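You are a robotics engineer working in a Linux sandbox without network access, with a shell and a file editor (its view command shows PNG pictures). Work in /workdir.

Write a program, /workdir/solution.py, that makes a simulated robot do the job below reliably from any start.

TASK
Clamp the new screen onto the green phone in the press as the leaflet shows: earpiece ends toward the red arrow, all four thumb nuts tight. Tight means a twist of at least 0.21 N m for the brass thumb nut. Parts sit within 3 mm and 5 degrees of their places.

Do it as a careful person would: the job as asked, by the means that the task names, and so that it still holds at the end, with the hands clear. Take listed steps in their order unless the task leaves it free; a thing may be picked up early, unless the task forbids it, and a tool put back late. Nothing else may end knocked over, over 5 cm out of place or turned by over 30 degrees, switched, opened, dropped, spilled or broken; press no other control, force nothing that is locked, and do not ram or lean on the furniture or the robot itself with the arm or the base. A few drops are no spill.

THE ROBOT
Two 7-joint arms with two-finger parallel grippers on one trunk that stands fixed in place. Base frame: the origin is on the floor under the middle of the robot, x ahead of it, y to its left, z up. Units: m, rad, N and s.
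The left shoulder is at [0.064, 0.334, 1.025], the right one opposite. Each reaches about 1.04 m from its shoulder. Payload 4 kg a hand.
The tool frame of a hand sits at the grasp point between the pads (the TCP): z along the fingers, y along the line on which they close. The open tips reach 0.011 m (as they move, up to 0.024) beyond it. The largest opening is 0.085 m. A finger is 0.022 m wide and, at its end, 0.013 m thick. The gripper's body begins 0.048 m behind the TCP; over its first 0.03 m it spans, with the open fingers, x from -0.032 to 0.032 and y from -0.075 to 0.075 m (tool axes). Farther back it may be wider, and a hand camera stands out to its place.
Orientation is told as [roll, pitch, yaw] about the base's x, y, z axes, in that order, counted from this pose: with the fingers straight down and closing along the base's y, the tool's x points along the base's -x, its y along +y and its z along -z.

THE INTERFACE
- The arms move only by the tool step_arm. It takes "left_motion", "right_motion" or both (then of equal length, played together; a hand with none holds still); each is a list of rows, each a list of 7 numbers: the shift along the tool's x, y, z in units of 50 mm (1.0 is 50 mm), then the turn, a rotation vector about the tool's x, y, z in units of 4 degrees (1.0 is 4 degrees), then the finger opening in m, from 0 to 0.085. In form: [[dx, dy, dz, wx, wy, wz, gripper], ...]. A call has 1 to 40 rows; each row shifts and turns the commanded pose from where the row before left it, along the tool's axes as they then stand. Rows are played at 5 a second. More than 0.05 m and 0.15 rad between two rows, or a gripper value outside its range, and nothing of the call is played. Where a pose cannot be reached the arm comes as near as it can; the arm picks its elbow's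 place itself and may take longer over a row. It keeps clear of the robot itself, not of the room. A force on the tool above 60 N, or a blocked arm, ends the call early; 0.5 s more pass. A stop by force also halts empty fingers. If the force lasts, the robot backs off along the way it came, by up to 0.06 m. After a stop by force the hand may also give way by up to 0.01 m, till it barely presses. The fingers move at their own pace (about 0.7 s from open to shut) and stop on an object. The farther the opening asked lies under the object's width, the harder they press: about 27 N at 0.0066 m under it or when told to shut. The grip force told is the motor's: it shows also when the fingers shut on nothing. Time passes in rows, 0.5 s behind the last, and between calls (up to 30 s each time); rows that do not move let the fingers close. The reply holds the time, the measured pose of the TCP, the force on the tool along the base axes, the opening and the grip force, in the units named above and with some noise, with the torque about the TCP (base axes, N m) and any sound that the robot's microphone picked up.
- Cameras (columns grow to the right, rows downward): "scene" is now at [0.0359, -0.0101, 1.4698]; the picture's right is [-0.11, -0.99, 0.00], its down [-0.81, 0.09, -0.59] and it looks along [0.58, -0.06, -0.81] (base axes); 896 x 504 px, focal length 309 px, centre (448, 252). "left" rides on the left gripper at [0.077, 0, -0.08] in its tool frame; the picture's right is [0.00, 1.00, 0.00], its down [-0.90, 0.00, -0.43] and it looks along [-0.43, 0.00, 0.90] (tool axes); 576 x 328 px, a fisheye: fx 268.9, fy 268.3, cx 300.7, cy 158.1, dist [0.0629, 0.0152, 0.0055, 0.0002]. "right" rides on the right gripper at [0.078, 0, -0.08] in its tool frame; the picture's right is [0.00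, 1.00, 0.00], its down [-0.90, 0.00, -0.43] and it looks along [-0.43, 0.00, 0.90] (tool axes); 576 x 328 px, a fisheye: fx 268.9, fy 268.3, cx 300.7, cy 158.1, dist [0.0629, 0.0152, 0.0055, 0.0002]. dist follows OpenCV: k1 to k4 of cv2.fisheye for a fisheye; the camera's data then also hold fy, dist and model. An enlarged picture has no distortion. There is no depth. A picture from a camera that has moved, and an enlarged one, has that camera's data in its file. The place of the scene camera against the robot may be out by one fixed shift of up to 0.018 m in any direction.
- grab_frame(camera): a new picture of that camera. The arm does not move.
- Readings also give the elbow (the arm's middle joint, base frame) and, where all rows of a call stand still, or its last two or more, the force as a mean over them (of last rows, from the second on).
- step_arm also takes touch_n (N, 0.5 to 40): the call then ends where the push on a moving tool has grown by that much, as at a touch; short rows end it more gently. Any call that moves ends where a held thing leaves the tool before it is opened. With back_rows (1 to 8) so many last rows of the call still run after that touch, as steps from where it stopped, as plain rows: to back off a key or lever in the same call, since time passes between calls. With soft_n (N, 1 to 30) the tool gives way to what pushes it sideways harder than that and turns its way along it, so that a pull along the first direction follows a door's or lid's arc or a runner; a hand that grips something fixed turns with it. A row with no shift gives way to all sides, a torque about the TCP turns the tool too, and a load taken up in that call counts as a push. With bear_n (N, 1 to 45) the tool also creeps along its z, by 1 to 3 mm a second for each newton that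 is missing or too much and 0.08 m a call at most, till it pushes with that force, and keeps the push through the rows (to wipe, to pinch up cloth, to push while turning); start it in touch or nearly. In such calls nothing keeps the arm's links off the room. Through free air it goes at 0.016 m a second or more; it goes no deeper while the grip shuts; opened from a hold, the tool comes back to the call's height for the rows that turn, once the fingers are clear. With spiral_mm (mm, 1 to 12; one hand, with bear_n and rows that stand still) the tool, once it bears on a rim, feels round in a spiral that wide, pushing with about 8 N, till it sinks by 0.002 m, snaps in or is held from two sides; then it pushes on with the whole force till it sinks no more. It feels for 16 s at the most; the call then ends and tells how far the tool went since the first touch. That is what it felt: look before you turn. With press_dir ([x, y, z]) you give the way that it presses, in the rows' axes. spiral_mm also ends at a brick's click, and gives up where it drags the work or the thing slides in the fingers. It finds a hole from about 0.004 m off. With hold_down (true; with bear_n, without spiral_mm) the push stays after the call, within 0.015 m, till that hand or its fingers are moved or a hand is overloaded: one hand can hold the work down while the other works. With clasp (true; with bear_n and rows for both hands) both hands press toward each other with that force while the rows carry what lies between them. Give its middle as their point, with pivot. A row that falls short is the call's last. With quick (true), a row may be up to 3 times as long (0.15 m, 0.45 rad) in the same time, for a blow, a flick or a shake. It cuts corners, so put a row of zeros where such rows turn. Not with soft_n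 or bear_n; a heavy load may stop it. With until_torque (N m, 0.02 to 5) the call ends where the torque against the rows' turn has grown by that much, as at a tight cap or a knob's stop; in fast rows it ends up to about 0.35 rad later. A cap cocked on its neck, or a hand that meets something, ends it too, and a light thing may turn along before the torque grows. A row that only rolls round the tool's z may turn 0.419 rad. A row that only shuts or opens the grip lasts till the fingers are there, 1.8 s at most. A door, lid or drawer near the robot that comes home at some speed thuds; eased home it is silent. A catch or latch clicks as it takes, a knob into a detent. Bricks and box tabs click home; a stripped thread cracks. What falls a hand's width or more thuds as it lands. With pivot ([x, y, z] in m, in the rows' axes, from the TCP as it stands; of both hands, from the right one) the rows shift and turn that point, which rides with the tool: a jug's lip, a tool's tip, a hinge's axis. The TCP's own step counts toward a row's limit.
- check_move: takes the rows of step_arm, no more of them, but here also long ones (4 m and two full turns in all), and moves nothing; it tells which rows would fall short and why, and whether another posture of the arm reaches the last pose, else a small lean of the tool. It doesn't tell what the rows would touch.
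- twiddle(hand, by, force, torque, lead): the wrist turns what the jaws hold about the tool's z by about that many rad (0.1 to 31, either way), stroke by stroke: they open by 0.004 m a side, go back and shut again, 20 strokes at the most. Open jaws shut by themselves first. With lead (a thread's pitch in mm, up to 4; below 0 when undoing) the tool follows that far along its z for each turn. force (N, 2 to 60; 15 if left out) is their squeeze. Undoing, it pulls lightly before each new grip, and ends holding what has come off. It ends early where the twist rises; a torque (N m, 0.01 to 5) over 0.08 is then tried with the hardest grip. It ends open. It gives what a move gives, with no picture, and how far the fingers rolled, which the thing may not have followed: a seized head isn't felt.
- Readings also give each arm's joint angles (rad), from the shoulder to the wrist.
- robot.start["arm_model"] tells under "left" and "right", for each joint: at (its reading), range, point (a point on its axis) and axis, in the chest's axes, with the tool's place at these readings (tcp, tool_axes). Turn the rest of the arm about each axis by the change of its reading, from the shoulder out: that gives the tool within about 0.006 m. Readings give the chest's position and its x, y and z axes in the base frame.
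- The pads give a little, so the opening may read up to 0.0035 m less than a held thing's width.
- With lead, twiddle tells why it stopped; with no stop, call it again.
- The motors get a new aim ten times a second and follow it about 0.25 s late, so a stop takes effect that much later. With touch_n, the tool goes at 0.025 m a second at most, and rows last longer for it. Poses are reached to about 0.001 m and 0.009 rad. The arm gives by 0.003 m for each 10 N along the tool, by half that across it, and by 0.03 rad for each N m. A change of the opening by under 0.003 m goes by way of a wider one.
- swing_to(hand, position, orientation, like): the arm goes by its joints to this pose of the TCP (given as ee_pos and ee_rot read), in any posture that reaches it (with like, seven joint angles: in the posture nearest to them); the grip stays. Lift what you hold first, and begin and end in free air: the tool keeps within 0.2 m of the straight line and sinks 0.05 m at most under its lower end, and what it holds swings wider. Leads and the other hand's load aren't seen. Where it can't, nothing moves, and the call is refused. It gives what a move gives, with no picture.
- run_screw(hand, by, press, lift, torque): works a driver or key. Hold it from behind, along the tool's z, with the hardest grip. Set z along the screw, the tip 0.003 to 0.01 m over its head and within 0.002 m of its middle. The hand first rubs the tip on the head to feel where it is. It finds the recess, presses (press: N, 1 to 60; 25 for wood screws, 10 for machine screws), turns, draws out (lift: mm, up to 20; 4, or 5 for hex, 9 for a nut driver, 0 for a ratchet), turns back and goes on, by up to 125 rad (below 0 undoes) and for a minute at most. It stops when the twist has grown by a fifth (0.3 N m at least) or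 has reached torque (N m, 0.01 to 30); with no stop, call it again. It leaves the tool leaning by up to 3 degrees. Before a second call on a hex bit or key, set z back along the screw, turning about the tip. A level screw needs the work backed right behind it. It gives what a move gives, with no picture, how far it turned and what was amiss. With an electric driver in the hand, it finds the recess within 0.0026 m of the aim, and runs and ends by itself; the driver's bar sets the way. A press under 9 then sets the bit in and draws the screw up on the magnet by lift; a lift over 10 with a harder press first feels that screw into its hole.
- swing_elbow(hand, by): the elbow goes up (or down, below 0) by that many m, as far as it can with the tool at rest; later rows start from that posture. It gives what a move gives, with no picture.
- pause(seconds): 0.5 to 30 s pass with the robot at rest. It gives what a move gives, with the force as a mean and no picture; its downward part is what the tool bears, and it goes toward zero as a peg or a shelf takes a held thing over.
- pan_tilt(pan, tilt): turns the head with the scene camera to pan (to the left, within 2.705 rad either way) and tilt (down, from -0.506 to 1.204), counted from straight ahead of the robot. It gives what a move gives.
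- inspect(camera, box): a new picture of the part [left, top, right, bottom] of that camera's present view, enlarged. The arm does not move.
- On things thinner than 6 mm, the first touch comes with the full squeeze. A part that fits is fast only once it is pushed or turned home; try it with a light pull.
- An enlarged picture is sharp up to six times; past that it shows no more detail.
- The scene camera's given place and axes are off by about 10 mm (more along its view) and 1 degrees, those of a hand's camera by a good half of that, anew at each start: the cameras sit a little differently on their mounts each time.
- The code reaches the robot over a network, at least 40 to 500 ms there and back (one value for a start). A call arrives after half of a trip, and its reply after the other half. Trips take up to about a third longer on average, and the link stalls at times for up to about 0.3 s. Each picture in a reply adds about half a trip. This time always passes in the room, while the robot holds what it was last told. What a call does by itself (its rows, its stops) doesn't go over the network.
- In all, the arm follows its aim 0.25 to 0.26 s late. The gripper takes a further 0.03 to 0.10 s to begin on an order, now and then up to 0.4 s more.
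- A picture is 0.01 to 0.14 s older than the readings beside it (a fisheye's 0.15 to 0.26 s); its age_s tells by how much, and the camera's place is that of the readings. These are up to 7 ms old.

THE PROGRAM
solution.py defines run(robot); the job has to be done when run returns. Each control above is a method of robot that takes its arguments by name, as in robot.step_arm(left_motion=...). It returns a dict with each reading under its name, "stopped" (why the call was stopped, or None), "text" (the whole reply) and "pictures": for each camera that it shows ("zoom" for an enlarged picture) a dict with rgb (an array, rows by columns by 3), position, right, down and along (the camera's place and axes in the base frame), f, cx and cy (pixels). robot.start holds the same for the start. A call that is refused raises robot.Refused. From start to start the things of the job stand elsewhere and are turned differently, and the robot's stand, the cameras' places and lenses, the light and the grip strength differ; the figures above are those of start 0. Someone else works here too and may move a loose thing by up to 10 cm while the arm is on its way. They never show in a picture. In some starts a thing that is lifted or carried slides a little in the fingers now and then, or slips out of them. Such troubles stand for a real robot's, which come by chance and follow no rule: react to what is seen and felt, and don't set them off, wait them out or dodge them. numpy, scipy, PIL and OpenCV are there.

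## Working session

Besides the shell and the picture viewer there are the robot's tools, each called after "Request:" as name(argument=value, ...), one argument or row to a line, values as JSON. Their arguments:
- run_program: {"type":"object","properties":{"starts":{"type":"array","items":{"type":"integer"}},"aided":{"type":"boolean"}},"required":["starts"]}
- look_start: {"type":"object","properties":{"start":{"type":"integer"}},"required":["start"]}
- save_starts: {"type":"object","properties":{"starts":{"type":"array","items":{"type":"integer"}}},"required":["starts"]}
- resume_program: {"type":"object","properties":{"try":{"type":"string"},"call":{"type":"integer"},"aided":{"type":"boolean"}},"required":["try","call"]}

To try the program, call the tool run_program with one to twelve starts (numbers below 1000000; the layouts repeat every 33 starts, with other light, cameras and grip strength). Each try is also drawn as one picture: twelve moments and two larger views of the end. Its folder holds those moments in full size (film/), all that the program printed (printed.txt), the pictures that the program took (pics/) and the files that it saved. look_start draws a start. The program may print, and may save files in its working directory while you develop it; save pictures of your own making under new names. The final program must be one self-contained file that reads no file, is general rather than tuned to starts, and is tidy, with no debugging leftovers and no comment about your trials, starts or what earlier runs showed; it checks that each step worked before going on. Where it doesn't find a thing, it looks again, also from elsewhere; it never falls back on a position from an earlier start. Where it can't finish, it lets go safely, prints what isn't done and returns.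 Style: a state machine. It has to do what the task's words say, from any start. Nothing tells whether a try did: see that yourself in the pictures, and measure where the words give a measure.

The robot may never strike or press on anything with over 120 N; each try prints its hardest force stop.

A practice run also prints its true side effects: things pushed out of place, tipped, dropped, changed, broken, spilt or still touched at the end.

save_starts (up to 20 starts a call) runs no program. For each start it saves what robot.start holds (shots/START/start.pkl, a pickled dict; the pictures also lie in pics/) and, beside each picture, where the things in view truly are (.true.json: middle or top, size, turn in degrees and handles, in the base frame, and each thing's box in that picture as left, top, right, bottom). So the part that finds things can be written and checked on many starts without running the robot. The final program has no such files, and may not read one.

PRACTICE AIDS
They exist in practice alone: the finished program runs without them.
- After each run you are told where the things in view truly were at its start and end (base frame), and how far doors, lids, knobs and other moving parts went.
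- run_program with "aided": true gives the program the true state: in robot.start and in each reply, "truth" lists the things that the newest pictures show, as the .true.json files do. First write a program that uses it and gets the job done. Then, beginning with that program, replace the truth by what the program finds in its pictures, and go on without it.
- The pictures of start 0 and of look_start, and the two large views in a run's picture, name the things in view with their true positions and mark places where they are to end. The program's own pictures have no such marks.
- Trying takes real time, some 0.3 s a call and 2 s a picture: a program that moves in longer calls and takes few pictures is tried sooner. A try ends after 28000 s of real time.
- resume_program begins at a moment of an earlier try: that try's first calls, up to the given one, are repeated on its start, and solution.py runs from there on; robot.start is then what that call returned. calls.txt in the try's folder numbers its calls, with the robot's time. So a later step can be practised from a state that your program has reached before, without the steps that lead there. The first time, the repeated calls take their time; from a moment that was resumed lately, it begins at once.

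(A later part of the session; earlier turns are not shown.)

View /workdir/runs/003_start0/pics/004_zoom.png

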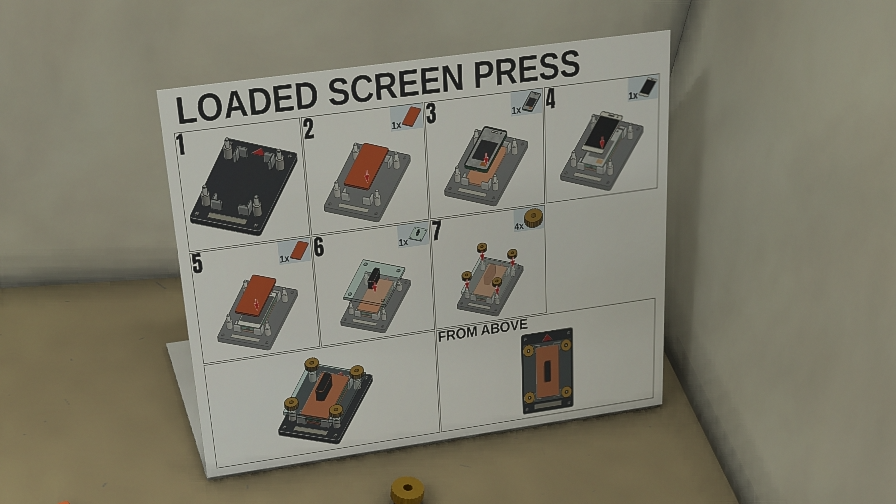

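View /workdir/runs/003_start0/pics/005_zoom.png

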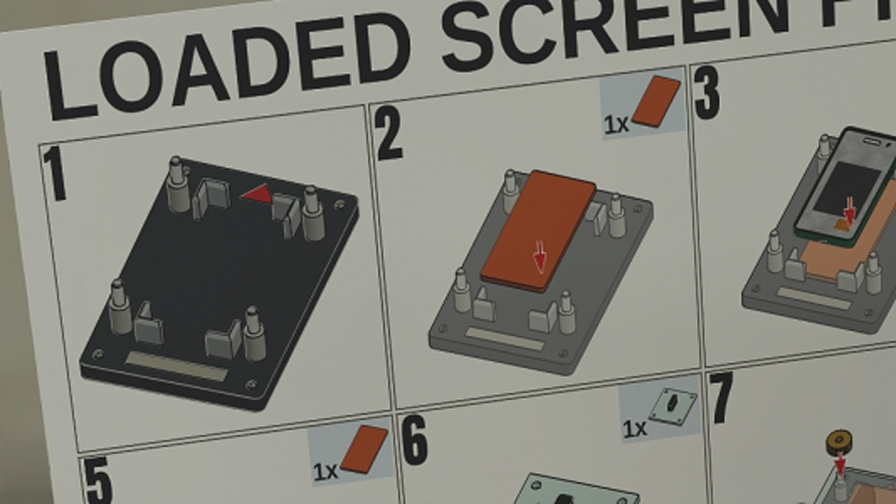

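View /workdir/runs/003_start0/pics/010_zoom.png

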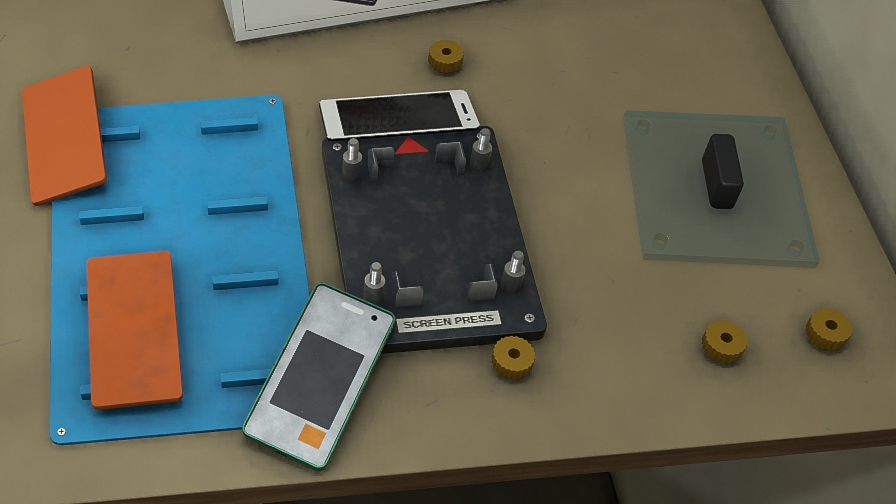

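View /workdir/runs/003_start0/film.png

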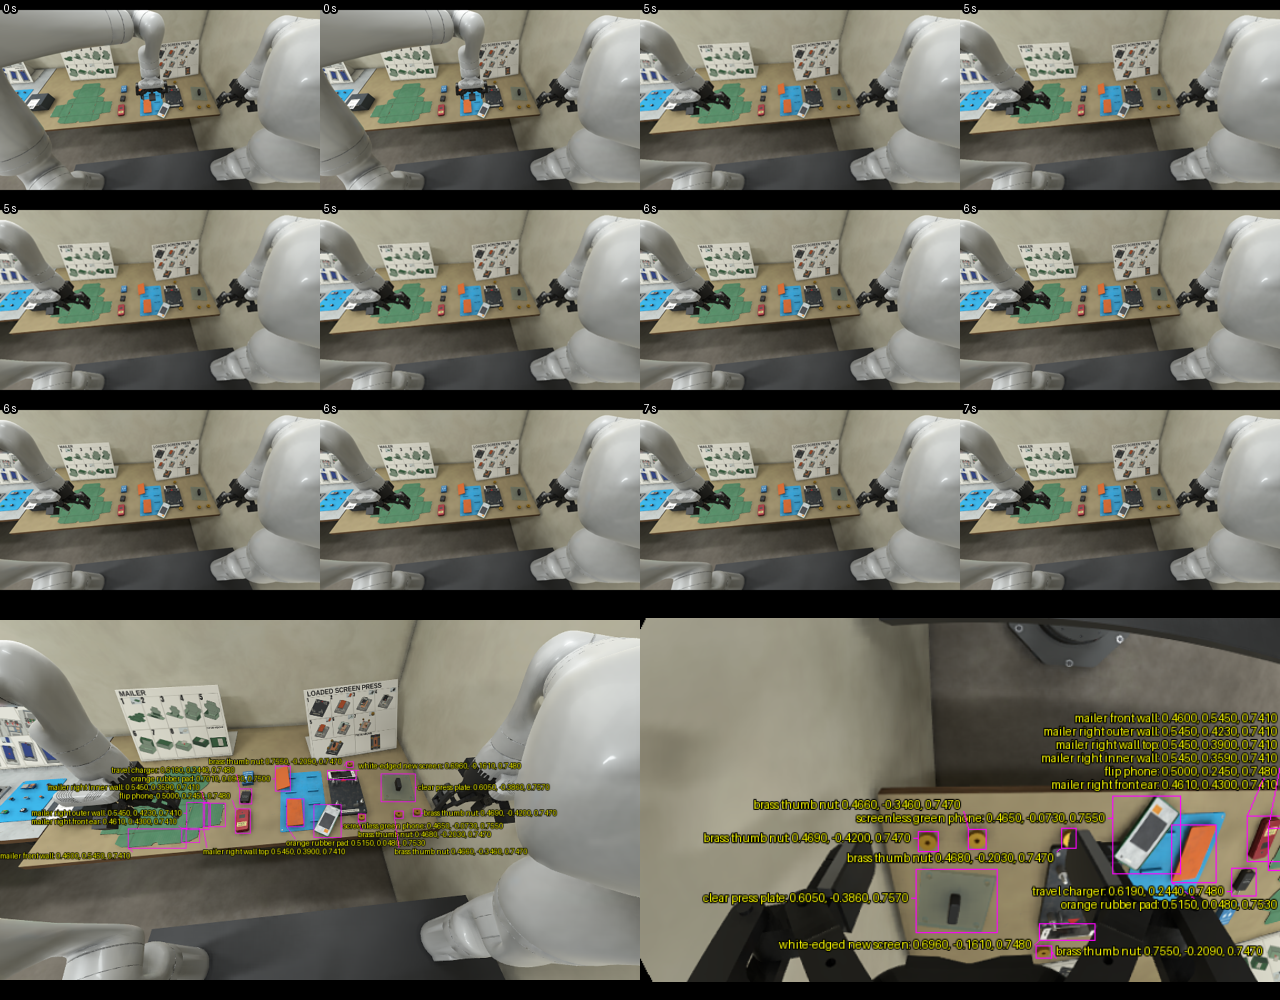

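```bash
cd /workdir; python3 -c "
from PIL import Image
ims=[Image.open(f'runs/003_start0/pics/00{i}_zoom.png') for i in (6,7,8,9)]
W=Image.new('RGB',(1792,1008))
for k,i in enumerate(ims): W.paste(i,((k%2)*896,(k//2)*504))
W.save('pics/leaf.png')
"
python3 - <<'EOF'
import json,glob,pickle
for s in range(20):
    seen={}
    for c in ('scene','left','right'):
        for t in json.load(open(f'/workdir/shots/{s}/pics/000_{c}.true.json'))['things']:
            seen[(t['name'],tuple(t['centre']))]=t
    st=pickle.load(open(f'/workdir/shots/{s}/start.pkl','rb'))
    print('start',s,st['left_ee_pos'],st['right_ee_pos'],st['head pan, tilt'],st['chest position'],st['pictures']['scene']['f'])
    for k,t in sorted(seen.items()):
        if any(w in t['name'] for w in ('pad','green phone','screen','plate','nut','press')):
            print('   ',t['name'][:14].ljust(14),t['centre'],t['size'] if 'nut' not in t['name'] else '',t['yaw'],'tilt',t['tilt'],t['foot_top_z'])
EOF
```

```text
start 0 [0.3754, 0.0004, 1.0306] [0.2928, -0.3545, 1.0268] [-0.11, 0.944] [0.0006, 0.0004, 1.0253] 309.4
    brass thumb nu [0.466, -0.346, 0.747]  31.0 tilt 0 [0.74, 0.755]
    brass thumb nu [0.468, -0.203, 0.747]  161.0 tilt 0 [0.74, 0.755]
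    brass thumb nu [0.469, -0.42, 0.747]  179.0 tilt 0 [0.74, 0.755]
    brass thumb nu [0.755, -0.209, 0.747]  131.0 tilt 0 [0.74, 0.755]
    clear press pl [0.605, -0.386, 0.757] [0.122, 0.14, 0.034] -99.0 tilt 0 [0.74, 0.774]
    orange rubber  [0.515, 0.048, 0.753] [0.059, 0.121, 0.005] -89.0 tilt 0 [0.751, 0.756]
    orange rubber  [0.701, 0.096, 0.75] [0.059, 0.121, 0.005] 95.0 tilt 16 [0.74, 0.761]
    screenless gre [0.465, -0.073, 0.755] [0.059, 0.121, 0.009] -120.0 tilt 10 [0.739, 0.77]
    white-edged ne [0.696, -0.161, 0.748] [0.056, 0.118, 0.003] -180.0 tilt 14 [0.74, 0.756]
start 1 [0.4566, 0.0521, 1.0005] [0.3222, -0.3288, 1.0471] [-0.187, 0.916] [0.0001, 0.0002, 1.025] 336.5
    brass thumb nu [0.508, -0.309, 0.747]  -21.0 tilt 0 [0.74, 0.755]
    brass thumb nu [0.55, -0.414, 0.747]  58.0 tilt 0 [0.74, 0.755]
    brass thumb nu [0.564, -0.269, 0.747]  90.0 tilt 0 [0.74, 0.755]
    brass thumb nu [0.634, -0.432, 0.747]  -11.0 tilt 0 [0.74, 0.755]
    clear press pl [0.683, -0.313, 0.757] [0.122, 0.14, 0.034] -104.0 tilt 0 [0.74, 0.774]
    orange rubber  [0.522, -0.012, 0.753] [0.059, 0.121, 0.005] 103.0 tilt 0 [0.751, 0.756]
    orange rubber  [0.787, 0.11, 0.744] [0.059, 0.121, 0.005] -98.0 tilt 1 [0.74, 0.748]
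    screenless gre [0.46, -0.205, 0.753] [0.059, 0.121, 0.009] 152.0 tilt 9 [0.739, 0.766]
    white-edged ne [0.74, -0.121, 0.743] [0.056, 0.118, 0.003] 2.0 tilt 2 [0.74, 0.746]
start 2 [0.3751, -0.0325, 1.1041] [0.298, -0.3508, 1.0737] [-0.166, 1.025] [0.0001, -0.0006, 1.0254] 409.7
    brass thumb nu [0.347, -0.208, 0.747]  29.0 tilt 0 [0.74, 0.755]
    brass thumb nu [0.445, -0.34, 0.747]  114.0 tilt 0 [0.74, 0.755]
    brass thumb nu [0.568, -0.485, 0.747]  90.0 tilt 0 [0.74, 0.755]
    brass thumb nu [0.641, -0.235, 0.747]  93.0 tilt 0 [0.74, 0.755]
    clear press pl [0.592, -0.387, 0.757] [0.122, 0.14, 0.034] -85.0 tilt 0 [0.74, 0.774]
    orange rubber  [0.389, 0.042, 0.752] [0.059, 0.121, 0.005] -54.0 tilt 8 [0.74, 0.763]
    orange rubber  [0.592, 0.088, 0.748] [0.059, 0.121, 0.005] 178.0 tilt 6 [0.74, 0.757]
    screenless gre [0.369, -0.117, 0.753] [0.059, 0.121, 0.009] -57.0 tilt 14 [0.74, 0.767]
    white-edged ne [0.601, -0.084, 0.752] [0.056, 0.118, 0.003] 22.0 tilt 0 [0.751, 0.754]
start 3 [0.3735, -0.0437, 1.0841] [0.2949, -0.354, 1.0497] [-0.283, 0.962] [-0.0001, -0.0009, 1.0239] 317.9
    brass thumb nu [0.384, -0.161, 0.747]  91.0 tilt 0 [0.74, 0.755]
    brass thumb nu [0.4, -0.243, 0.747]  -9.0 tilt 0 [0.74, 0.755]
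    brass thumb nu [0.494, -0.434, 0.747]  119.0 tilt 0 [0.74, 0.755]
    brass thumb nu [0.503, -0.517, 0.747]  -69.0 tilt 0 [0.74, 0.755]
    clear press pl [0.636, -0.442, 0.757] [0.122, 0.14, 0.034] -177.0 tilt 0 [0.74, 0.774]
    orange rubber  [0.449, 0.048, 0.752] [0.059, 0.121, 0.005] 44.0 tilt 8 [0.74, 0.763]
    orange rubber  [0.618, 0.036, 0.751] [0.059, 0.121, 0.005] 39.0 tilt 6 [0.742, 0.759]
    screenless gre [0.461, -0.081, 0.755] [0.059, 0.121, 0.009] -90.0 tilt 0 [0.751, 0.76]
    white-edged ne [0.677, -0.135, 0.748] [0.056, 0.118, 0.003] -167.0 tilt 6 [0.74, 0.756]
start 4 [0.3759, -0.0083, 0.9997] [0.4546, -0.449, 1.0419] [-0.206, 0.984] [0.0007, 0.0002, 1.0252] 304.8
    brass thumb nu [0.439, -0.394, 0.747]  110.0 tilt 0 [0.74, 0.755]
    brass thumb nu [0.446, -0.302, 0.747]  4.0 tilt 0 [0.74, 0.755]
    brass thumb nu [0.595, -0.241, 0.747]  140.0 tilt 0 [0.74, 0.755]
    brass thumb nu [0.652, -0.486, 0.747]  -26.0 tilt 0 [0.74, 0.755]
    clear press pl [0.553, -0.361, 0.757] [0.122, 0.14, 0.034] -96.0 tilt 0 [0.74, 0.774]
    orange rubber  [0.4, 0.091, 0.744] [0.059, 0.121, 0.005] 106.0 tilt 2 [0.74, 0.748]
    orange rubber  [0.535, 0.018, 0.751] [0.059, 0.121, 0.005] -174.0 tilt 12 [0.743, 0.76]
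    screenless gre [0.385, -0.034, 0.754] [0.059, 0.121, 0.009] 110.0 tilt 6 [0.743, 0.766]
    white-edged ne [0.559, -0.081, 0.752] [0.056, 0.118, 0.003] -90.0 tilt 0 [0.751, 0.754]
start 5 [0.5425, 0.0384, 1.0613] [0.4273, -0.3362, 1.0714] [-0.04, 0.925] [0.0003, 0.0001, 1.0236] 329.2
    brass thumb nu [0.499, -0.391, 0.747]  -121.0 tilt 0 [0.74, 0.755]
    brass thumb nu [0.552, -0.293, 0.747]  54.0 tilt 0 [0.74, 0.755]
    brass thumb nu [0.696, -0.155, 0.747]  -1.0 tilt 0 [0.74, 0.755]
    brass thumb nu [0.755, -0.099, 0.747]  -89.0 tilt 0 [0.74, 0.755]
    clear press pl [0.688, -0.355, 0.757] [0.122, 0.14, 0.034] 162.0 tilt 0 [0.74, 0.774]
    orange rubber  [0.503, 0.131, 0.745] [0.059, 0.121, 0.005] -165.0 tilt 2 [0.74, 0.749]
    orange rubber  [0.656, 0.139, 0.744] [0.059, 0.121, 0.005] 115.0 tilt 2 [0.74, 0.749]
    screenless gre [0.569, -0.067, 0.756] [0.059, 0.121, 0.009] 101.0 tilt 1 [0.751, 0.761]
    white-edged ne [0.668, -0.048, 0.753] [0.056, 0.118, 0.003] -147.0 tilt 1 [0.75, 0.755]
start 6 [0.3739, -0.0402, 1.0473] [0.4379, -0.4482, 1.082] [-0.407, 0.913] [-0.0008, -0.0002, 1.024] 312.3
    brass thumb nu [0.439, -0.493, 0.747]  30.0 tilt 0 [0.74, 0.755]
    brass thumb nu [0.443, -0.21, 0.747]  -97.0 tilt 0 [0.74, 0.755]
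    brass thumb nu [0.529, -0.484, 0.747]  93.0 tilt 0 [0.74, 0.755]
    brass thumb nu [0.749, -0.285, 0.747]  13.0 tilt 0 [0.74, 0.755]
    clear press pl [0.693, -0.402, 0.757] [0.122, 0.14, 0.034] -4.0 tilt 0 [0.74, 0.774]
    orange rubber  [0.568, -0.189, 0.754] [0.059, 0.121, 0.005] -168.0 tilt 0 [0.752, 0.757]
    orange rubber  [0.602, 0.086, 0.748] [0.059, 0.121, 0.005] 50.0 tilt 11 [0.74, 0.756]
    screenless gre [0.493, -0.381, 0.744] [0.059, 0.121, 0.009] -51.0 tilt 0 [0.74, 0.749]
    white-edged ne [0.733, -0.122, 0.747] [0.056, 0.118, 0.003] -172.0 tilt 10 [0.74, 0.754]
start 7 [0.5375, 0.0755, 1.0098] [0.4748, -0.4117, 1.0279] [-0.195, 0.904] [-0.0012, 0.0006, 1.025] 356.1
    brass thumb nu [0.451, -0.342, 0.747]  169.0 tilt 0 [0.74, 0.755]
    brass thumb nu [0.457, -0.229, 0.747]  42.0 tilt 0 [0.74, 0.755]
    brass thumb nu [0.539, -0.353, 0.747]  129.0 tilt 0 [0.74, 0.755]
    brass thumb nu [0.629, -0.281, 0.747]  -160.0 tilt 0 [0.74, 0.755]
    clear press pl [0.69, -0.386, 0.757] [0.122, 0.14, 0.034] -85.0 tilt 0 [0.74, 0.774]
    orange rubber  [0.501, 0.104, 0.75] [0.059, 0.121, 0.005] -53.0 tilt 7 [0.74, 0.76]
    orange rubber  [0.719, 0.125, 0.745] [0.059, 0.121, 0.005] 25.0 tilt 2 [0.74, 0.75]
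    screenless gre [0.547, -0.06, 0.756] [0.059, 0.121, 0.009] -165.0 tilt 1 [0.751, 0.761]
    white-edged ne [0.718, -0.18, 0.748] [0.056, 0.118, 0.003] 48.0 tilt 7 [0.74, 0.757]
start 8 [0.5373, 0.0794, 1.0135] [0.3293, -0.3207, 1.0757] [-0.213, 0.909] [0.0004, 0.0002, 1.0247] 311.7
    brass thumb nu [0.445, -0.393, 0.747]  -87.0 tilt 0 [0.74, 0.755]
    brass thumb nu [0.467, -0.173, 0.747]  -106.0 tilt 0 [0.74, 0.755]
    brass thumb nu [0.513, -0.324, 0.747]  -76.0 tilt 0 [0.74, 0.755]
    brass thumb nu [0.518, -0.418, 0.747]  167.0 tilt 0 [0.74, 0.755]
    clear press pl [0.67, -0.333, 0.757] [0.122, 0.14, 0.034] -119.0 tilt 0 [0.74, 0.774]
    orange rubber  [0.483, 0.103, 0.749] [0.059, 0.121, 0.005] 88.0 tilt 13 [0.74, 0.758]
    orange rubber  [0.687, 0.106, 0.75] [0.059, 0.121, 0.005] -115.0 tilt 15 [0.74, 0.76]
    screenless gre [0.715, -0.097, 0.752] [0.059, 0.121, 0.009] -89.0 tilt 7 [0.74, 0.764]
    white-edged ne [0.7, -0.006, 0.752] [0.056, 0.118, 0.003] 100.0 tilt 13 [0.742, 0.761]
start 9 [0.3761, 0.0049, 1.0911] [0.5064, -0.3712, 1.0177] [-0.147, 0.923] [-0.0003, -0.0004, 1.0255] 304.3
    brass thumb nu [0.488, -0.393, 0.747]  -180.0 tilt 0 [0.74, 0.755]
    brass thumb nu [0.498, -0.266, 0.747]  17.0 tilt 0 [0.74, 0.755]
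    brass thumb nu [0.62, -0.27, 0.747]  -3.0 tilt 0 [0.74, 0.755]
    brass thumb nu [0.686, -0.27, 0.747]  95.0 tilt 0 [0.74, 0.755]
    clear press pl [0.684, -0.403, 0.757] [0.122, 0.14, 0.034] 166.0 tilt 0 [0.74, 0.774]
    orange rubber  [0.477, 0.138, 0.748] [0.059, 0.121, 0.005] -153.0 tilt 9 [0.74, 0.757]
    orange rubber  [0.648, 0.134, 0.745] [0.059, 0.121, 0.005] -165.0 tilt 2 [0.74, 0.749]
    screenless gre [0.458, -0.041, 0.754] [0.059, 0.121, 0.009] 139.0 tilt 10 [0.739, 0.769]
    white-edged ne [0.694, -0.048, 0.752] [0.056, 0.118, 0.003] -134.0 tilt 8 [0.743, 0.762]
start 10 [0.5408, 0.0538, 1.1008] [0.4842, -0.3978, 1.005] [-0.271, 0.951] [-0.0002, 0.0005, 1.0247] 398.8
    brass thumb nu [0.452, -0.129, 0.747]  -19.0 tilt 0 [0.74, 0.755]
    brass thumb nu [0.456, -0.207, 0.747]  -163.0 tilt 0 [0.74, 0.755]
    brass thumb nu [0.537, -0.311, 0.747]  -77.0 tilt 0 [0.74, 0.755]
    brass thumb nu [0.752, -0.244, 0.747]  -122.0 tilt 0 [0.74, 0.755]
    clear press pl [0.661, -0.368, 0.757] [0.122, 0.14, 0.034] 88.0 tilt 0 [0.74, 0.774]
    orange rubber  [0.465, 0.09, 0.751] [0.059, 0.121, 0.005] -90.0 tilt 18 [0.74, 0.763]
    orange rubber  [0.777, 0.121, 0.744] [0.059, 0.121, 0.005] -96.0 tilt 2 [0.74, 0.748]
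    screenless gre [0.568, -0.058, 0.756] [0.059, 0.121, 0.009] 17.0 tilt 1 [0.751, 0.761]
    white-edged ne [0.73, -0.133, 0.747] [0.056, 0.118, 0.003] -132.0 tilt 6 [0.74, 0.755]
start 11 [0.5424, 0.0175, 1.0683] [0.4784, -0.3872, 1.0484] [-0.147, 0.953] [-0.0, 0.0004, 1.0246] 342.5
    brass thumb nu [0.382, -0.245, 0.747]  -73.0 tilt 0 [0.74, 0.755]
    brass thumb nu [0.416, -0.194, 0.747]  -119.0 tilt 0 [0.74, 0.755]
    brass thumb nu [0.614, -0.272, 0.747]  -135.0 tilt 0 [0.74, 0.755]
    brass thumb nu [0.698, -0.392, 0.747]  168.0 tilt 0 [0.74, 0.755]
    clear press pl [0.484, -0.335, 0.757] [0.122, 0.14, 0.034] -1.0 tilt 0 [0.74, 0.774]
    orange rubber  [0.454, 0.011, 0.75] [0.059, 0.121, 0.005] -166.0 tilt 6 [0.743, 0.757]
    orange rubber  [0.64, 0.032, 0.752] [0.059, 0.121, 0.005] -117.0 tilt 13 [0.743, 0.761]
    screenless gre [0.579, 0.165, 0.744] [0.059, 0.121, 0.009] 90.0 tilt 0 [0.74, 0.749]
    white-edged ne [0.564, -0.059, 0.75] [0.056, 0.118, 0.003] -90.0 tilt 19 [0.74, 0.761]
start 12 [0.4581, 0.0438, 1.0082] [0.3173, -0.3334, 0.9975] [-0.14, 0.935] [0.0004, -0.0002, 1.0244] 418.5
    brass thumb nu [0.483, -0.378, 0.747]  177.0 tilt 0 [0.74, 0.755]
    brass thumb nu [0.519, -0.449, 0.747]  41.0 tilt 0 [0.74, 0.755]
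    brass thumb nu [0.534, -0.306, 0.747]  10.0 tilt 0 [0.74, 0.755]
    brass thumb nu [0.751, -0.146, 0.747]  -159.0 tilt 0 [0.74, 0.755]
    clear press pl [0.688, -0.346, 0.757] [0.122, 0.14, 0.034] 23.0 tilt 0 [0.74, 0.774]
    orange rubber  [0.456, 0.012, 0.752] [0.059, 0.121, 0.005] 151.0 tilt 10 [0.74, 0.763]
    orange rubber  [0.667, 0.153, 0.742] [0.059, 0.121, 0.005] 89.0 tilt 0 [0.74, 0.745]
    screenless gre [0.446, -0.138, 0.751] [0.059, 0.121, 0.009] 16.0 tilt 8 [0.74, 0.762]
    white-edged ne [0.595, -0.019, 0.752] [0.056, 0.118, 0.003] 98.0 tilt 0 [0.751, 0.754]
start 13 [0.376, 0.0115, 1.034] [0.4348, -0.4559, 1.0353] [-0.3, 0.916] [-0.0008, -0.0002, 1.0258] 320.9
    brass thumb nu [0.492, -0.374, 0.747]  12.0 tilt 0 [0.74, 0.755]
    brass thumb nu [0.553, -0.427, 0.747]  86.0 tilt 0 [0.74, 0.755]
    brass thumb nu [0.585, -0.319, 0.747]  155.0 tilt 0 [0.74, 0.755]
    brass thumb nu [0.642, -0.311, 0.747]  12.0 tilt 0 [0.74, 0.755]
    clear press pl [0.71, -0.432, 0.757] [0.122, 0.14, 0.034] 114.0 tilt 0 [0.74, 0.774]
    orange rubber  [0.542, 0.058, 0.75] [0.059, 0.121, 0.005] -105.0 tilt 10 [0.74, 0.759]
    orange rubber  [0.731, 0.095, 0.744] [0.059, 0.121, 0.005] 115.0 tilt 2 [0.74, 0.748]
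    screenless gre [0.624, -0.122, 0.756] [0.059, 0.121, 0.009] -174.0 tilt 1 [0.751, 0.761]
    white-edged ne [0.755, -0.045, 0.752] [0.056, 0.118, 0.003] -145.0 tilt 11 [0.74, 0.764]
start 14 [0.5424, -0.042, 1.0798] [0.2839, -0.3626, 1.0863] [-0.251, 1.014] [-0.0002, 0.0003, 1.0266] 383.0
    brass thumb nu [0.349, -0.449, 0.747]  -141.0 tilt 0 [0.74, 0.755]
    brass thumb nu [0.385, -0.362, 0.747]  135.0 tilt 0 [0.74, 0.755]
    brass thumb nu [0.624, -0.213, 0.747]  136.0 tilt 0 [0.74, 0.755]
    brass thumb nu [0.65, -0.154, 0.747]  -12.0 tilt 0 [0.74, 0.755]
    clear press pl [0.506, -0.336, 0.757] [0.122, 0.14, 0.034] 0.0 tilt 0 [0.74, 0.774]
    orange rubber  [0.445, 0.04, 0.753] [0.059, 0.121, 0.005] -82.0 tilt 7 [0.743, 0.764]
    orange rubber  [0.604, 0.086, 0.753] [0.059, 0.121, 0.005] 117.0 tilt 12 [0.74, 0.766]
    screenless gre [0.361, -0.099, 0.752] [0.059, 0.121, 0.009] -62.0 tilt 11 [0.74, 0.765]
    white-edged ne [0.596, -0.051, 0.753] [0.056, 0.118, 0.003] 178.0 tilt 2 [0.75, 0.755]
start 15 [0.3741, 0.0401, 1.0225] [0.4552, -0.3778, 1.0529] [-0.325, 0.951] [0.0001, 0.0004, 1.0257] 418.2
    brass thumb nu [0.466, -0.236, 0.747]  -25.0 tilt 0 [0.74, 0.755]
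    brass thumb nu [0.539, -0.272, 0.747]  53.0 tilt 0 [0.74, 0.755]
    brass thumb nu [0.559, -0.429, 0.747]  -38.0 tilt 0 [0.74, 0.755]
    brass thumb nu [0.706, -0.224, 0.747]  -170.0 tilt 0 [0.74, 0.755]
    clear press pl [0.695, -0.326, 0.757] [0.122, 0.14, 0.034] -93.0 tilt 0 [0.74, 0.774]
    orange rubber  [0.468, 0.117, 0.75] [0.059, 0.121, 0.005] -2.0 tilt 7 [0.74, 0.759]
    orange rubber  [0.698, 0.075, 0.753] [0.059, 0.121, 0.005] -78.0 tilt 0 [0.751, 0.756]
    screenless gre [0.458, -0.106, 0.752] [0.059, 0.121, 0.009] -173.0 tilt 14 [0.74, 0.763]
    white-edged ne [0.698, -0.095, 0.751] [0.056, 0.118, 0.003] -170.0 tilt 11 [0.74, 0.762]
start 16 [0.4585, 0.039, 0.996] [0.472, -0.4117, 1.0619] [-0.229, 0.935] [-0.0, -0.0008, 1.0243] 383.8
    brass thumb nu [0.444, -0.261, 0.747]  113.0 tilt 0 [0.74, 0.755]
    brass thumb nu [0.452, -0.318, 0.747]  68.0 tilt 0 [0.74, 0.755]
    brass thumb nu [0.492, -0.426, 0.747]  137.0 tilt 0 [0.74, 0.755]
    brass thumb nu [0.75, -0.189, 0.747]  -87.0 tilt 0 [0.74, 0.755]
    clear press pl [0.689, -0.319, 0.757] [0.122, 0.14, 0.034] 119.0 tilt 0 [0.74, 0.774]
    orange rubber  [0.463, 0.138, 0.748] [0.059, 0.121, 0.005] 172.0 tilt 6 [0.74, 0.757]
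    orange rubber  [0.642, 0.096, 0.75] [0.059, 0.121, 0.005] 21.0 tilt 9 [0.74, 0.76]
    screenless gre [0.466, -0.064, 0.755] [0.059, 0.121, 0.009] -122.0 tilt 10 [0.739, 0.771]
    white-edged ne [0.661, -0.062, 0.751] [0.056, 0.118, 0.003] 14.0 tilt 9 [0.743, 0.76]
start 17 [0.3757, -0.0147, 1.0845] [0.3049, -0.3442, 1.0504] [-0.202, 0.885] [-0.0005, -0.001, 1.0264] 362.0
    brass thumb nu [0.472, -0.356, 0.747]  -98.0 tilt 0 [0.74, 0.755]
    brass thumb nu [0.515, -0.449, 0.747]  169.0 tilt 0 [0.74, 0.755]
    brass thumb nu [0.57, -0.358, 0.747]  -71.0 tilt 0 [0.74, 0.755]
    brass thumb nu [0.668, -0.322, 0.747]  20.0 tilt 0 [0.74, 0.755]
    clear press pl [0.725, -0.441, 0.757] [0.122, 0.14, 0.034] -79.0 tilt 0 [0.74, 0.774]
    orange rubber  [0.518, 0.078, 0.749] [0.059, 0.121, 0.005] 20.0 tilt 6 [0.74, 0.758]
    orange rubber  [0.598, -0.066, 0.753] [0.059, 0.121, 0.005] 9.0 tilt 0 [0.751, 0.756]
    screenless gre [0.741, 0.114, 0.744] [0.059, 0.121, 0.009] -81.0 tilt 0 [0.74, 0.749]
    white-edged ne [0.762, -0.259, 0.748] [0.056, 0.118, 0.003] 32.0 tilt 8 [0.74, 0.757]
start 18 [0.5425, -0.0283, 1.0648] [0.3069, -0.3416, 1.0225] [-0.269, 0.876] [-0.0004, -0.0002, 1.0249] 319.2
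    brass thumb nu [0.53, -0.386, 0.747]  75.0 tilt 0 [0.74, 0.755]
    brass thumb nu [0.557, -0.436, 0.747]  6.0 tilt 0 [0.74, 0.755]
    brass thumb nu [0.61, -0.382, 0.747]  -1.0 tilt 0 [0.74, 0.755]
    brass thumb nu [0.748, -0.31, 0.747]  -58.0 tilt 0 [0.74, 0.755]
    clear press pl [0.747, -0.478, 0.757] [0.122, 0.14, 0.034] -12.0 tilt 0 [0.74, 0.774]
    orange rubber  [0.56, -0.107, 0.745] [0.059, 0.121, 0.005] -1.0 tilt 0 [0.743, 0.748]
    orange rubber  [0.791, -0.034, 0.745] [0.059, 0.121, 0.005] 179.0 tilt 5 [0.74, 0.75]
    screenless gre [0.499, -0.258, 0.744] [0.059, 0.121, 0.009] 3.0 tilt 0 [0.74, 0.749]
    white-edged ne [0.748, -0.199, 0.751] [0.056, 0.118, 0.003] 2.0 tilt 14 [0.74, 0.762]
start 19 [0.3764, 0.0207, 1.0355] [0.4435, -0.3141, 1.0391] [-0.152, 0.927] [-0.0001, -0.0003, 1.0248] 310.4
    brass thumb nu [0.446, -0.214, 0.747]  102.0 tilt 0 [0.74, 0.755]
    brass thumb nu [0.492, -0.419, 0.747]  55.0 tilt 0 [0.74, 0.755]
    brass thumb nu [0.558, -0.359, 0.747]  -11.0 tilt 0 [0.74, 0.755]
    brass thumb nu [0.714, -0.179, 0.747]  171.0 tilt 0 [0.74, 0.755]
    clear press pl [0.695, -0.325, 0.757] [0.122, 0.14, 0.034] -174.0 tilt 0 [0.74, 0.774]
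    orange rubber  [0.502, 0.097, 0.748] [0.059, 0.121, 0.005] -160.0 tilt 5 [0.74, 0.757]
    orange rubber  [0.695, 0.048, 0.753] [0.059, 0.121, 0.005] -46.0 tilt 5 [0.745, 0.762]
    screenless gre [0.465, -0.059, 0.755] [0.059, 0.121, 0.009] -151.0 tilt 14 [0.739, 0.77]
    white-edged ne [0.678, -0.048, 0.752] [0.056, 0.118, 0.003] 65.0 tilt 0 [0.751, 0.754]
```

View /workdir/pics/leaf.png

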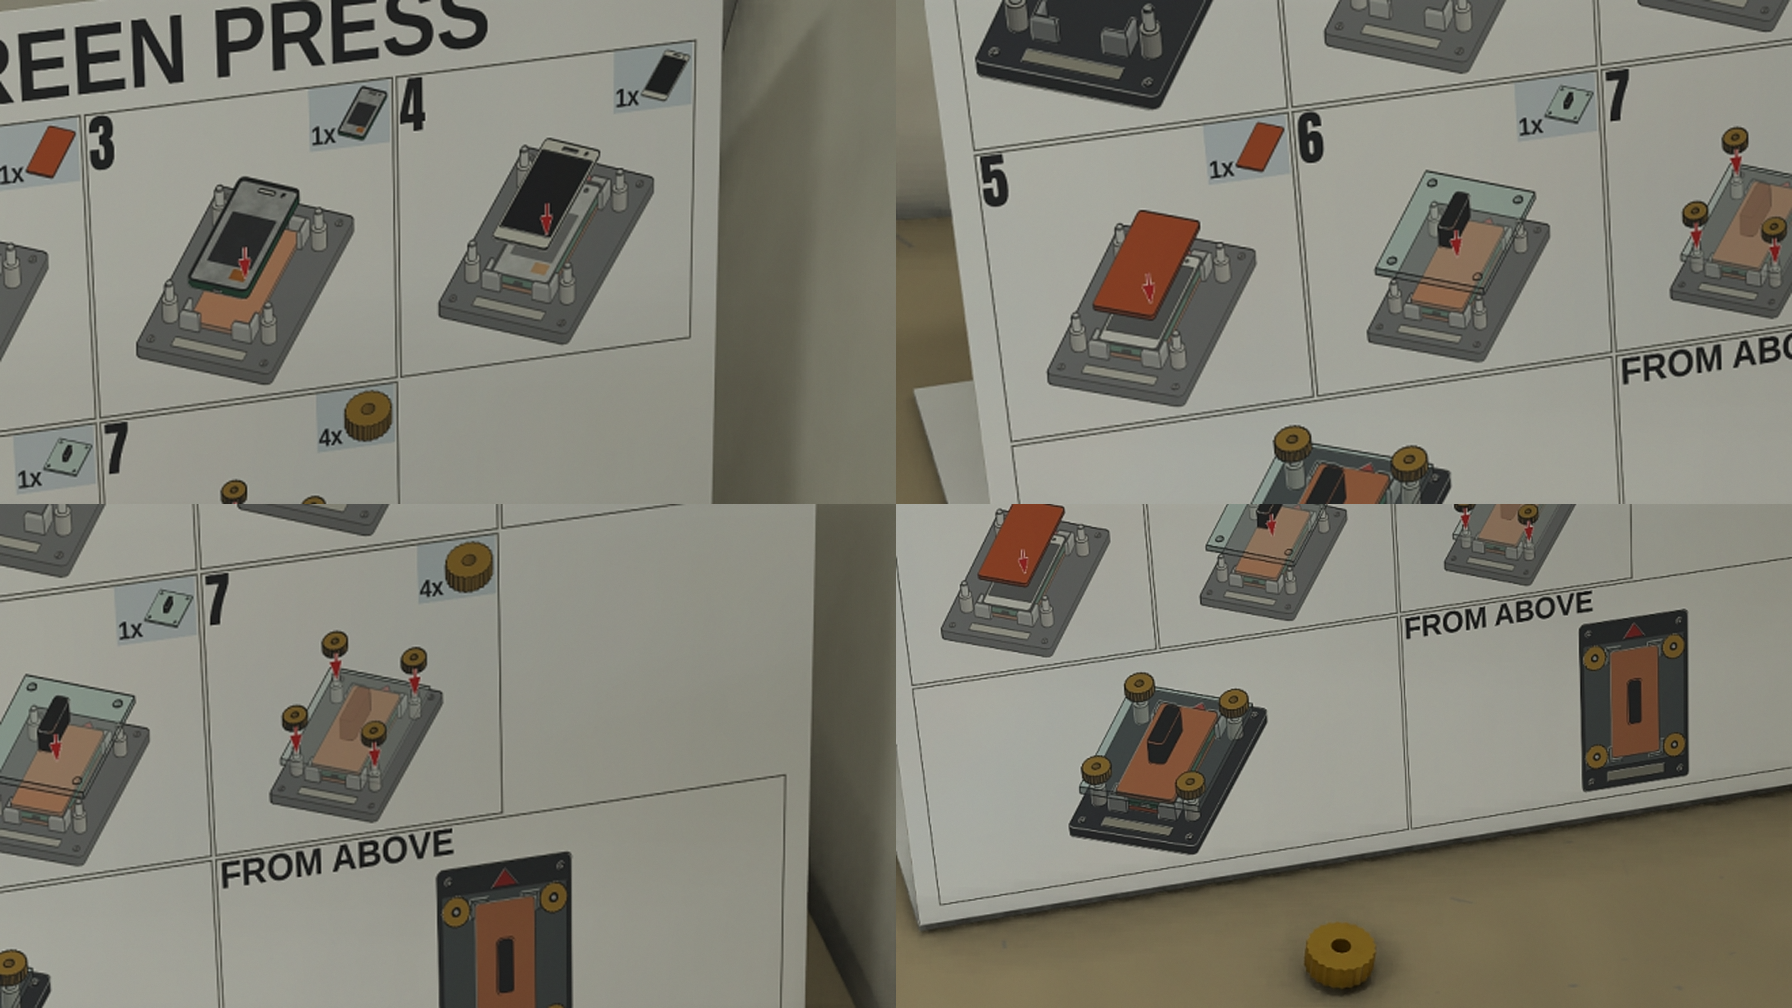

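```bash
cd /workdir; python3 -c "
from PIL import Image, ImageDraw
import pickle
for part in range(2):
    W=Image.new('RGB',(3*640,4*360))
    for k in range(10):
        s=part*10+k
        st=pickle.load(open(f'shots/{s}/start.pkl','rb'))
        im=Image.fromarray(st['pictures']['scene']['rgb']).resize((640,360))
        ImageDraw.Draw(im).text((5,5),str(s),fill=(255,0,0))
        W.paste(im,((k%3)*640,(k//3)*360))
    W.save(f'pics/m{part}.png')
for s in range(20):
    st=pickle.load(open(f'shots/{s}/start.pkl','rb'))
    import numpy as np
    o=[]
    for h in ('left','right'):
        p=st['pictures'][h]
        o.append(np.round((p['position']-st[h+'_ee_pos'])*1000,1)); o.append(p['along']); o.append((p['f'],p['fy'],p['cx'],p['cy']))
    print(s,*o, st['right_joint angles'])
"

```

```text
0 [-75.5   0.3  77. ] [ 4.290e-01 -3.000e-04 -9.034e-01] (268.9, 268.3, 300.7, 158.1) [-79.5   0.6  79.8] [ 4.307e-01  8.000e-04 -9.025e-01] (268.9, 268.3, 300.7, 158.1) [-1.649, -0.433, -1.018, 2.039, -0.375, 1.358, -2.382]
1 [-76.1   1.7  79.6] [ 0.4302 -0.001  -0.9027] (268.9, 268.3, 300.7, 158.1) [-77.3  -0.3  80.5] [ 4.314e-01 -6.000e-04 -9.022e-01] (268.9, 268.3, 300.7, 158.1) [-1.791, -0.559, -1.082, 1.927, -0.489, 1.508, -2.328]
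2 [-77.2  -0.5  79.2] [ 4.296e-01  9.000e-04 -9.030e-01] (268.9, 268.3, 300.7, 158.1) [-76.8  -0.6  80.7] [ 4.284e-01 -8.000e-04 -9.036e-01] (268.9, 268.3, 300.7, 158.1) [-1.686, -0.487, -0.951, 1.899, -0.391, 1.545, -2.335]
3 [-77.1  -0.4  80.1] [ 4.321e-01 -3.000e-04 -9.018e-01] (268.9, 268.3, 300.7, 158.1) [-77.6   1.   81.2] [ 4.295e-01  4.000e-04 -9.031e-01] (268.9, 268.3, 300.7, 158.1) [-1.67, -0.468, -0.981, 1.969, -0.387, 1.456, -2.353]
4 [-76.7  -1.1  79.7] [ 4.296e-01 -6.000e-04 -9.030e-01] (268.9, 268.3, 300.7, 158.1) [-77.8  -0.7  80.9] [ 4.309e-01  6.000e-04 -9.024e-01] (268.9, 268.3, 300.7, 158.1) [0.393, 0.339, 0.958, 1.595, -0.283, 1.354, -2.541]
5 [-76.9   0.4  79. ] [ 4.312e-01 -6.000e-04 -9.023e-01] (268.9, 268.3, 300.7, 158.1) [-78.2   0.6  80.7] [ 4.325e-01 -2.000e-04 -9.017e-01] (268.9, 268.3, 300.7, 158.1) [1.073, 0.412, 1.573, 1.658, -0.414, 1.491, -2.608]
6 [-76.4  -0.9  78.9] [ 4.310e-01  8.000e-04 -9.024e-01] (268.9, 268.3, 300.7, 158.1) [-77.    0.3  81.4] [ 0.431  -0.0021 -0.9023] (268.9, 268.3, 300.7, 158.1) [0.463, 0.281, 1.03, 1.536, -0.241, 1.459, -2.566]
7 [-76.2  -0.3  77.4] [ 0.4318 -0.0014 -0.902 ] (268.9, 268.3, 300.7, 158.1) [-77.6   0.7  78.9] [ 4.312e-01 -2.000e-04 -9.023e-01] (268.9, 268.3, 300.7, 158.1) [0.677, 0.595, 1.452, 1.604, -0.593, 1.475, -2.328]
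8 [-78.1   0.2  78.3] [ 4.307e-01  2.000e-04 -9.024e-01] (268.9, 268.3, 300.7, 158.1) [-76.6   0.5  81.2] [ 0.4307  0.0018 -0.9025] (268.9, 268.3, 300.7, 158.1) [-1.761, -0.531, -1.086, 1.826, -0.464, 1.581, -2.409]
9 [-76.2  -2.6  80.1] [ 4.296e-01 -6.000e-04 -9.030e-01] (268.9, 268.3, 300.7, 158.1) [-77.9   0.7  80.3] [ 0.4316 -0.001  -0.902 ] (268.9, 268.3, 300.7, 158.1) [0.531, 0.457, 0.955, 1.539, -0.379, 1.34, -2.679]
10 [-76.3   0.   79.1] [ 4.290e-01  4.000e-04 -9.033e-01] (268.9, 268.3, 300.7, 158.1) [-77.1  -0.1  81.4] [ 0.4292 -0.0015 -0.9032] (268.9, 268.3, 300.7, 158.1) [0.442, 0.401, 0.869, 1.621, -0.318, 1.269, -2.656]
11 [-75.6  -1.   79.6] [ 0.4308  0.     -0.9025] (268.9, 268.3, 300.7, 158.1) [-76.1  -1.1  80.2] [ 4.310e-01  6.000e-04 -9.024e-01] (268.9, 268.3, 300.7, 158.1) [0.672, 0.456, 1.237, 1.552, -0.431, 1.442, -2.552]
12 [-76.7   0.1  79. ] [ 4.304e-01  7.000e-04 -9.026e-01] (268.9, 268.3, 300.7, 158.1) [-78.2   0.5  82.4] [ 4.304e-01 -5.000e-04 -9.027e-01] (268.9, 268.3, 300.7, 158.1) [-1.822, -0.545, -1.176, 2.058, -0.515, 1.344, -2.311]
13 [-77.2  -1.4  79.9] [ 4.324e-01 -6.000e-04 -9.017e-01] (268.9, 268.3, 300.7, 158.1) [-75.9   0.4  80.2] [ 4.302e-01  4.000e-04 -9.027e-01] (268.9, 268.3, 300.7, 158.1) [0.316, 0.274, 0.838, 1.656, -0.209, 1.304, -2.583]
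14 [-77.    0.1  78.9] [ 4.299e-01  6.000e-04 -9.029e-01] (268.9, 268.3, 300.7, 158.1) [-75.1   0.3  80.5] [ 0.4321  0.0017 -0.9019] (268.9, 268.3, 300.7, 158.1) [-1.693, -0.501, -0.876, 1.885, -0.379, 1.592, -2.267]
15 [-77.2   0.6  78.6] [ 4.287e-01  4.000e-04 -9.034e-01] (268.9, 268.3, 300.7, 158.1) [-75.9   1.5  81. ] [ 4.322e-01 -6.000e-04 -9.018e-01] (268.9, 268.3, 300.7, 158.1) [0.77, 0.389, 1.276, 1.613, -0.377, 1.419, -2.599]
16 [-77.4   0.1  78.3] [ 4.303e-01  5.000e-04 -9.027e-01] (268.9, 268.3, 300.7, 158.1) [-75.6   0.6  79.6] [ 4.318e-01  4.000e-04 -9.020e-01] (268.9, 268.3, 300.7, 158.1) [0.501, 0.361, 1.005, 1.515, -0.305, 1.433, -2.625]
17 [-76.5   2.2  80. ] [ 0.4304  0.0013 -0.9027] (268.9, 268.3, 300.7, 158.1) [-77.9  -0.1  80.6] [ 4.298e-01  2.000e-04 -9.030e-01] (268.9, 268.3, 300.7, 158.1) [-1.758, -0.531, -1.016, 1.951, -0.445, 1.499, -2.297]
18 [-77.1   0.   77.5] [ 4.298e-01 -4.000e-04 -9.029e-01] (268.9, 268.3, 300.7, 158.1) [-76.4  -2.4  81.2] [ 4.302e-01  4.000e-04 -9.028e-01] (268.9, 268.3, 300.7, 158.1) [-1.789, -0.543, -1.073, 2.018, -0.478, 1.421, -2.281]
19 [-77.6   0.8  79. ] [ 4.298e-01 -2.000e-04 -9.029e-01] (268.9, 268.3, 300.7, 158.1) [-78.6  -0.8  78.9] [ 4.294e-01  4.000e-04 -9.032e-01] (268.9, 268.3, 300.7, 158.1) [-0.717, 0.349, -1.025, 1.641, 0.305, 1.326, 2.786]
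```

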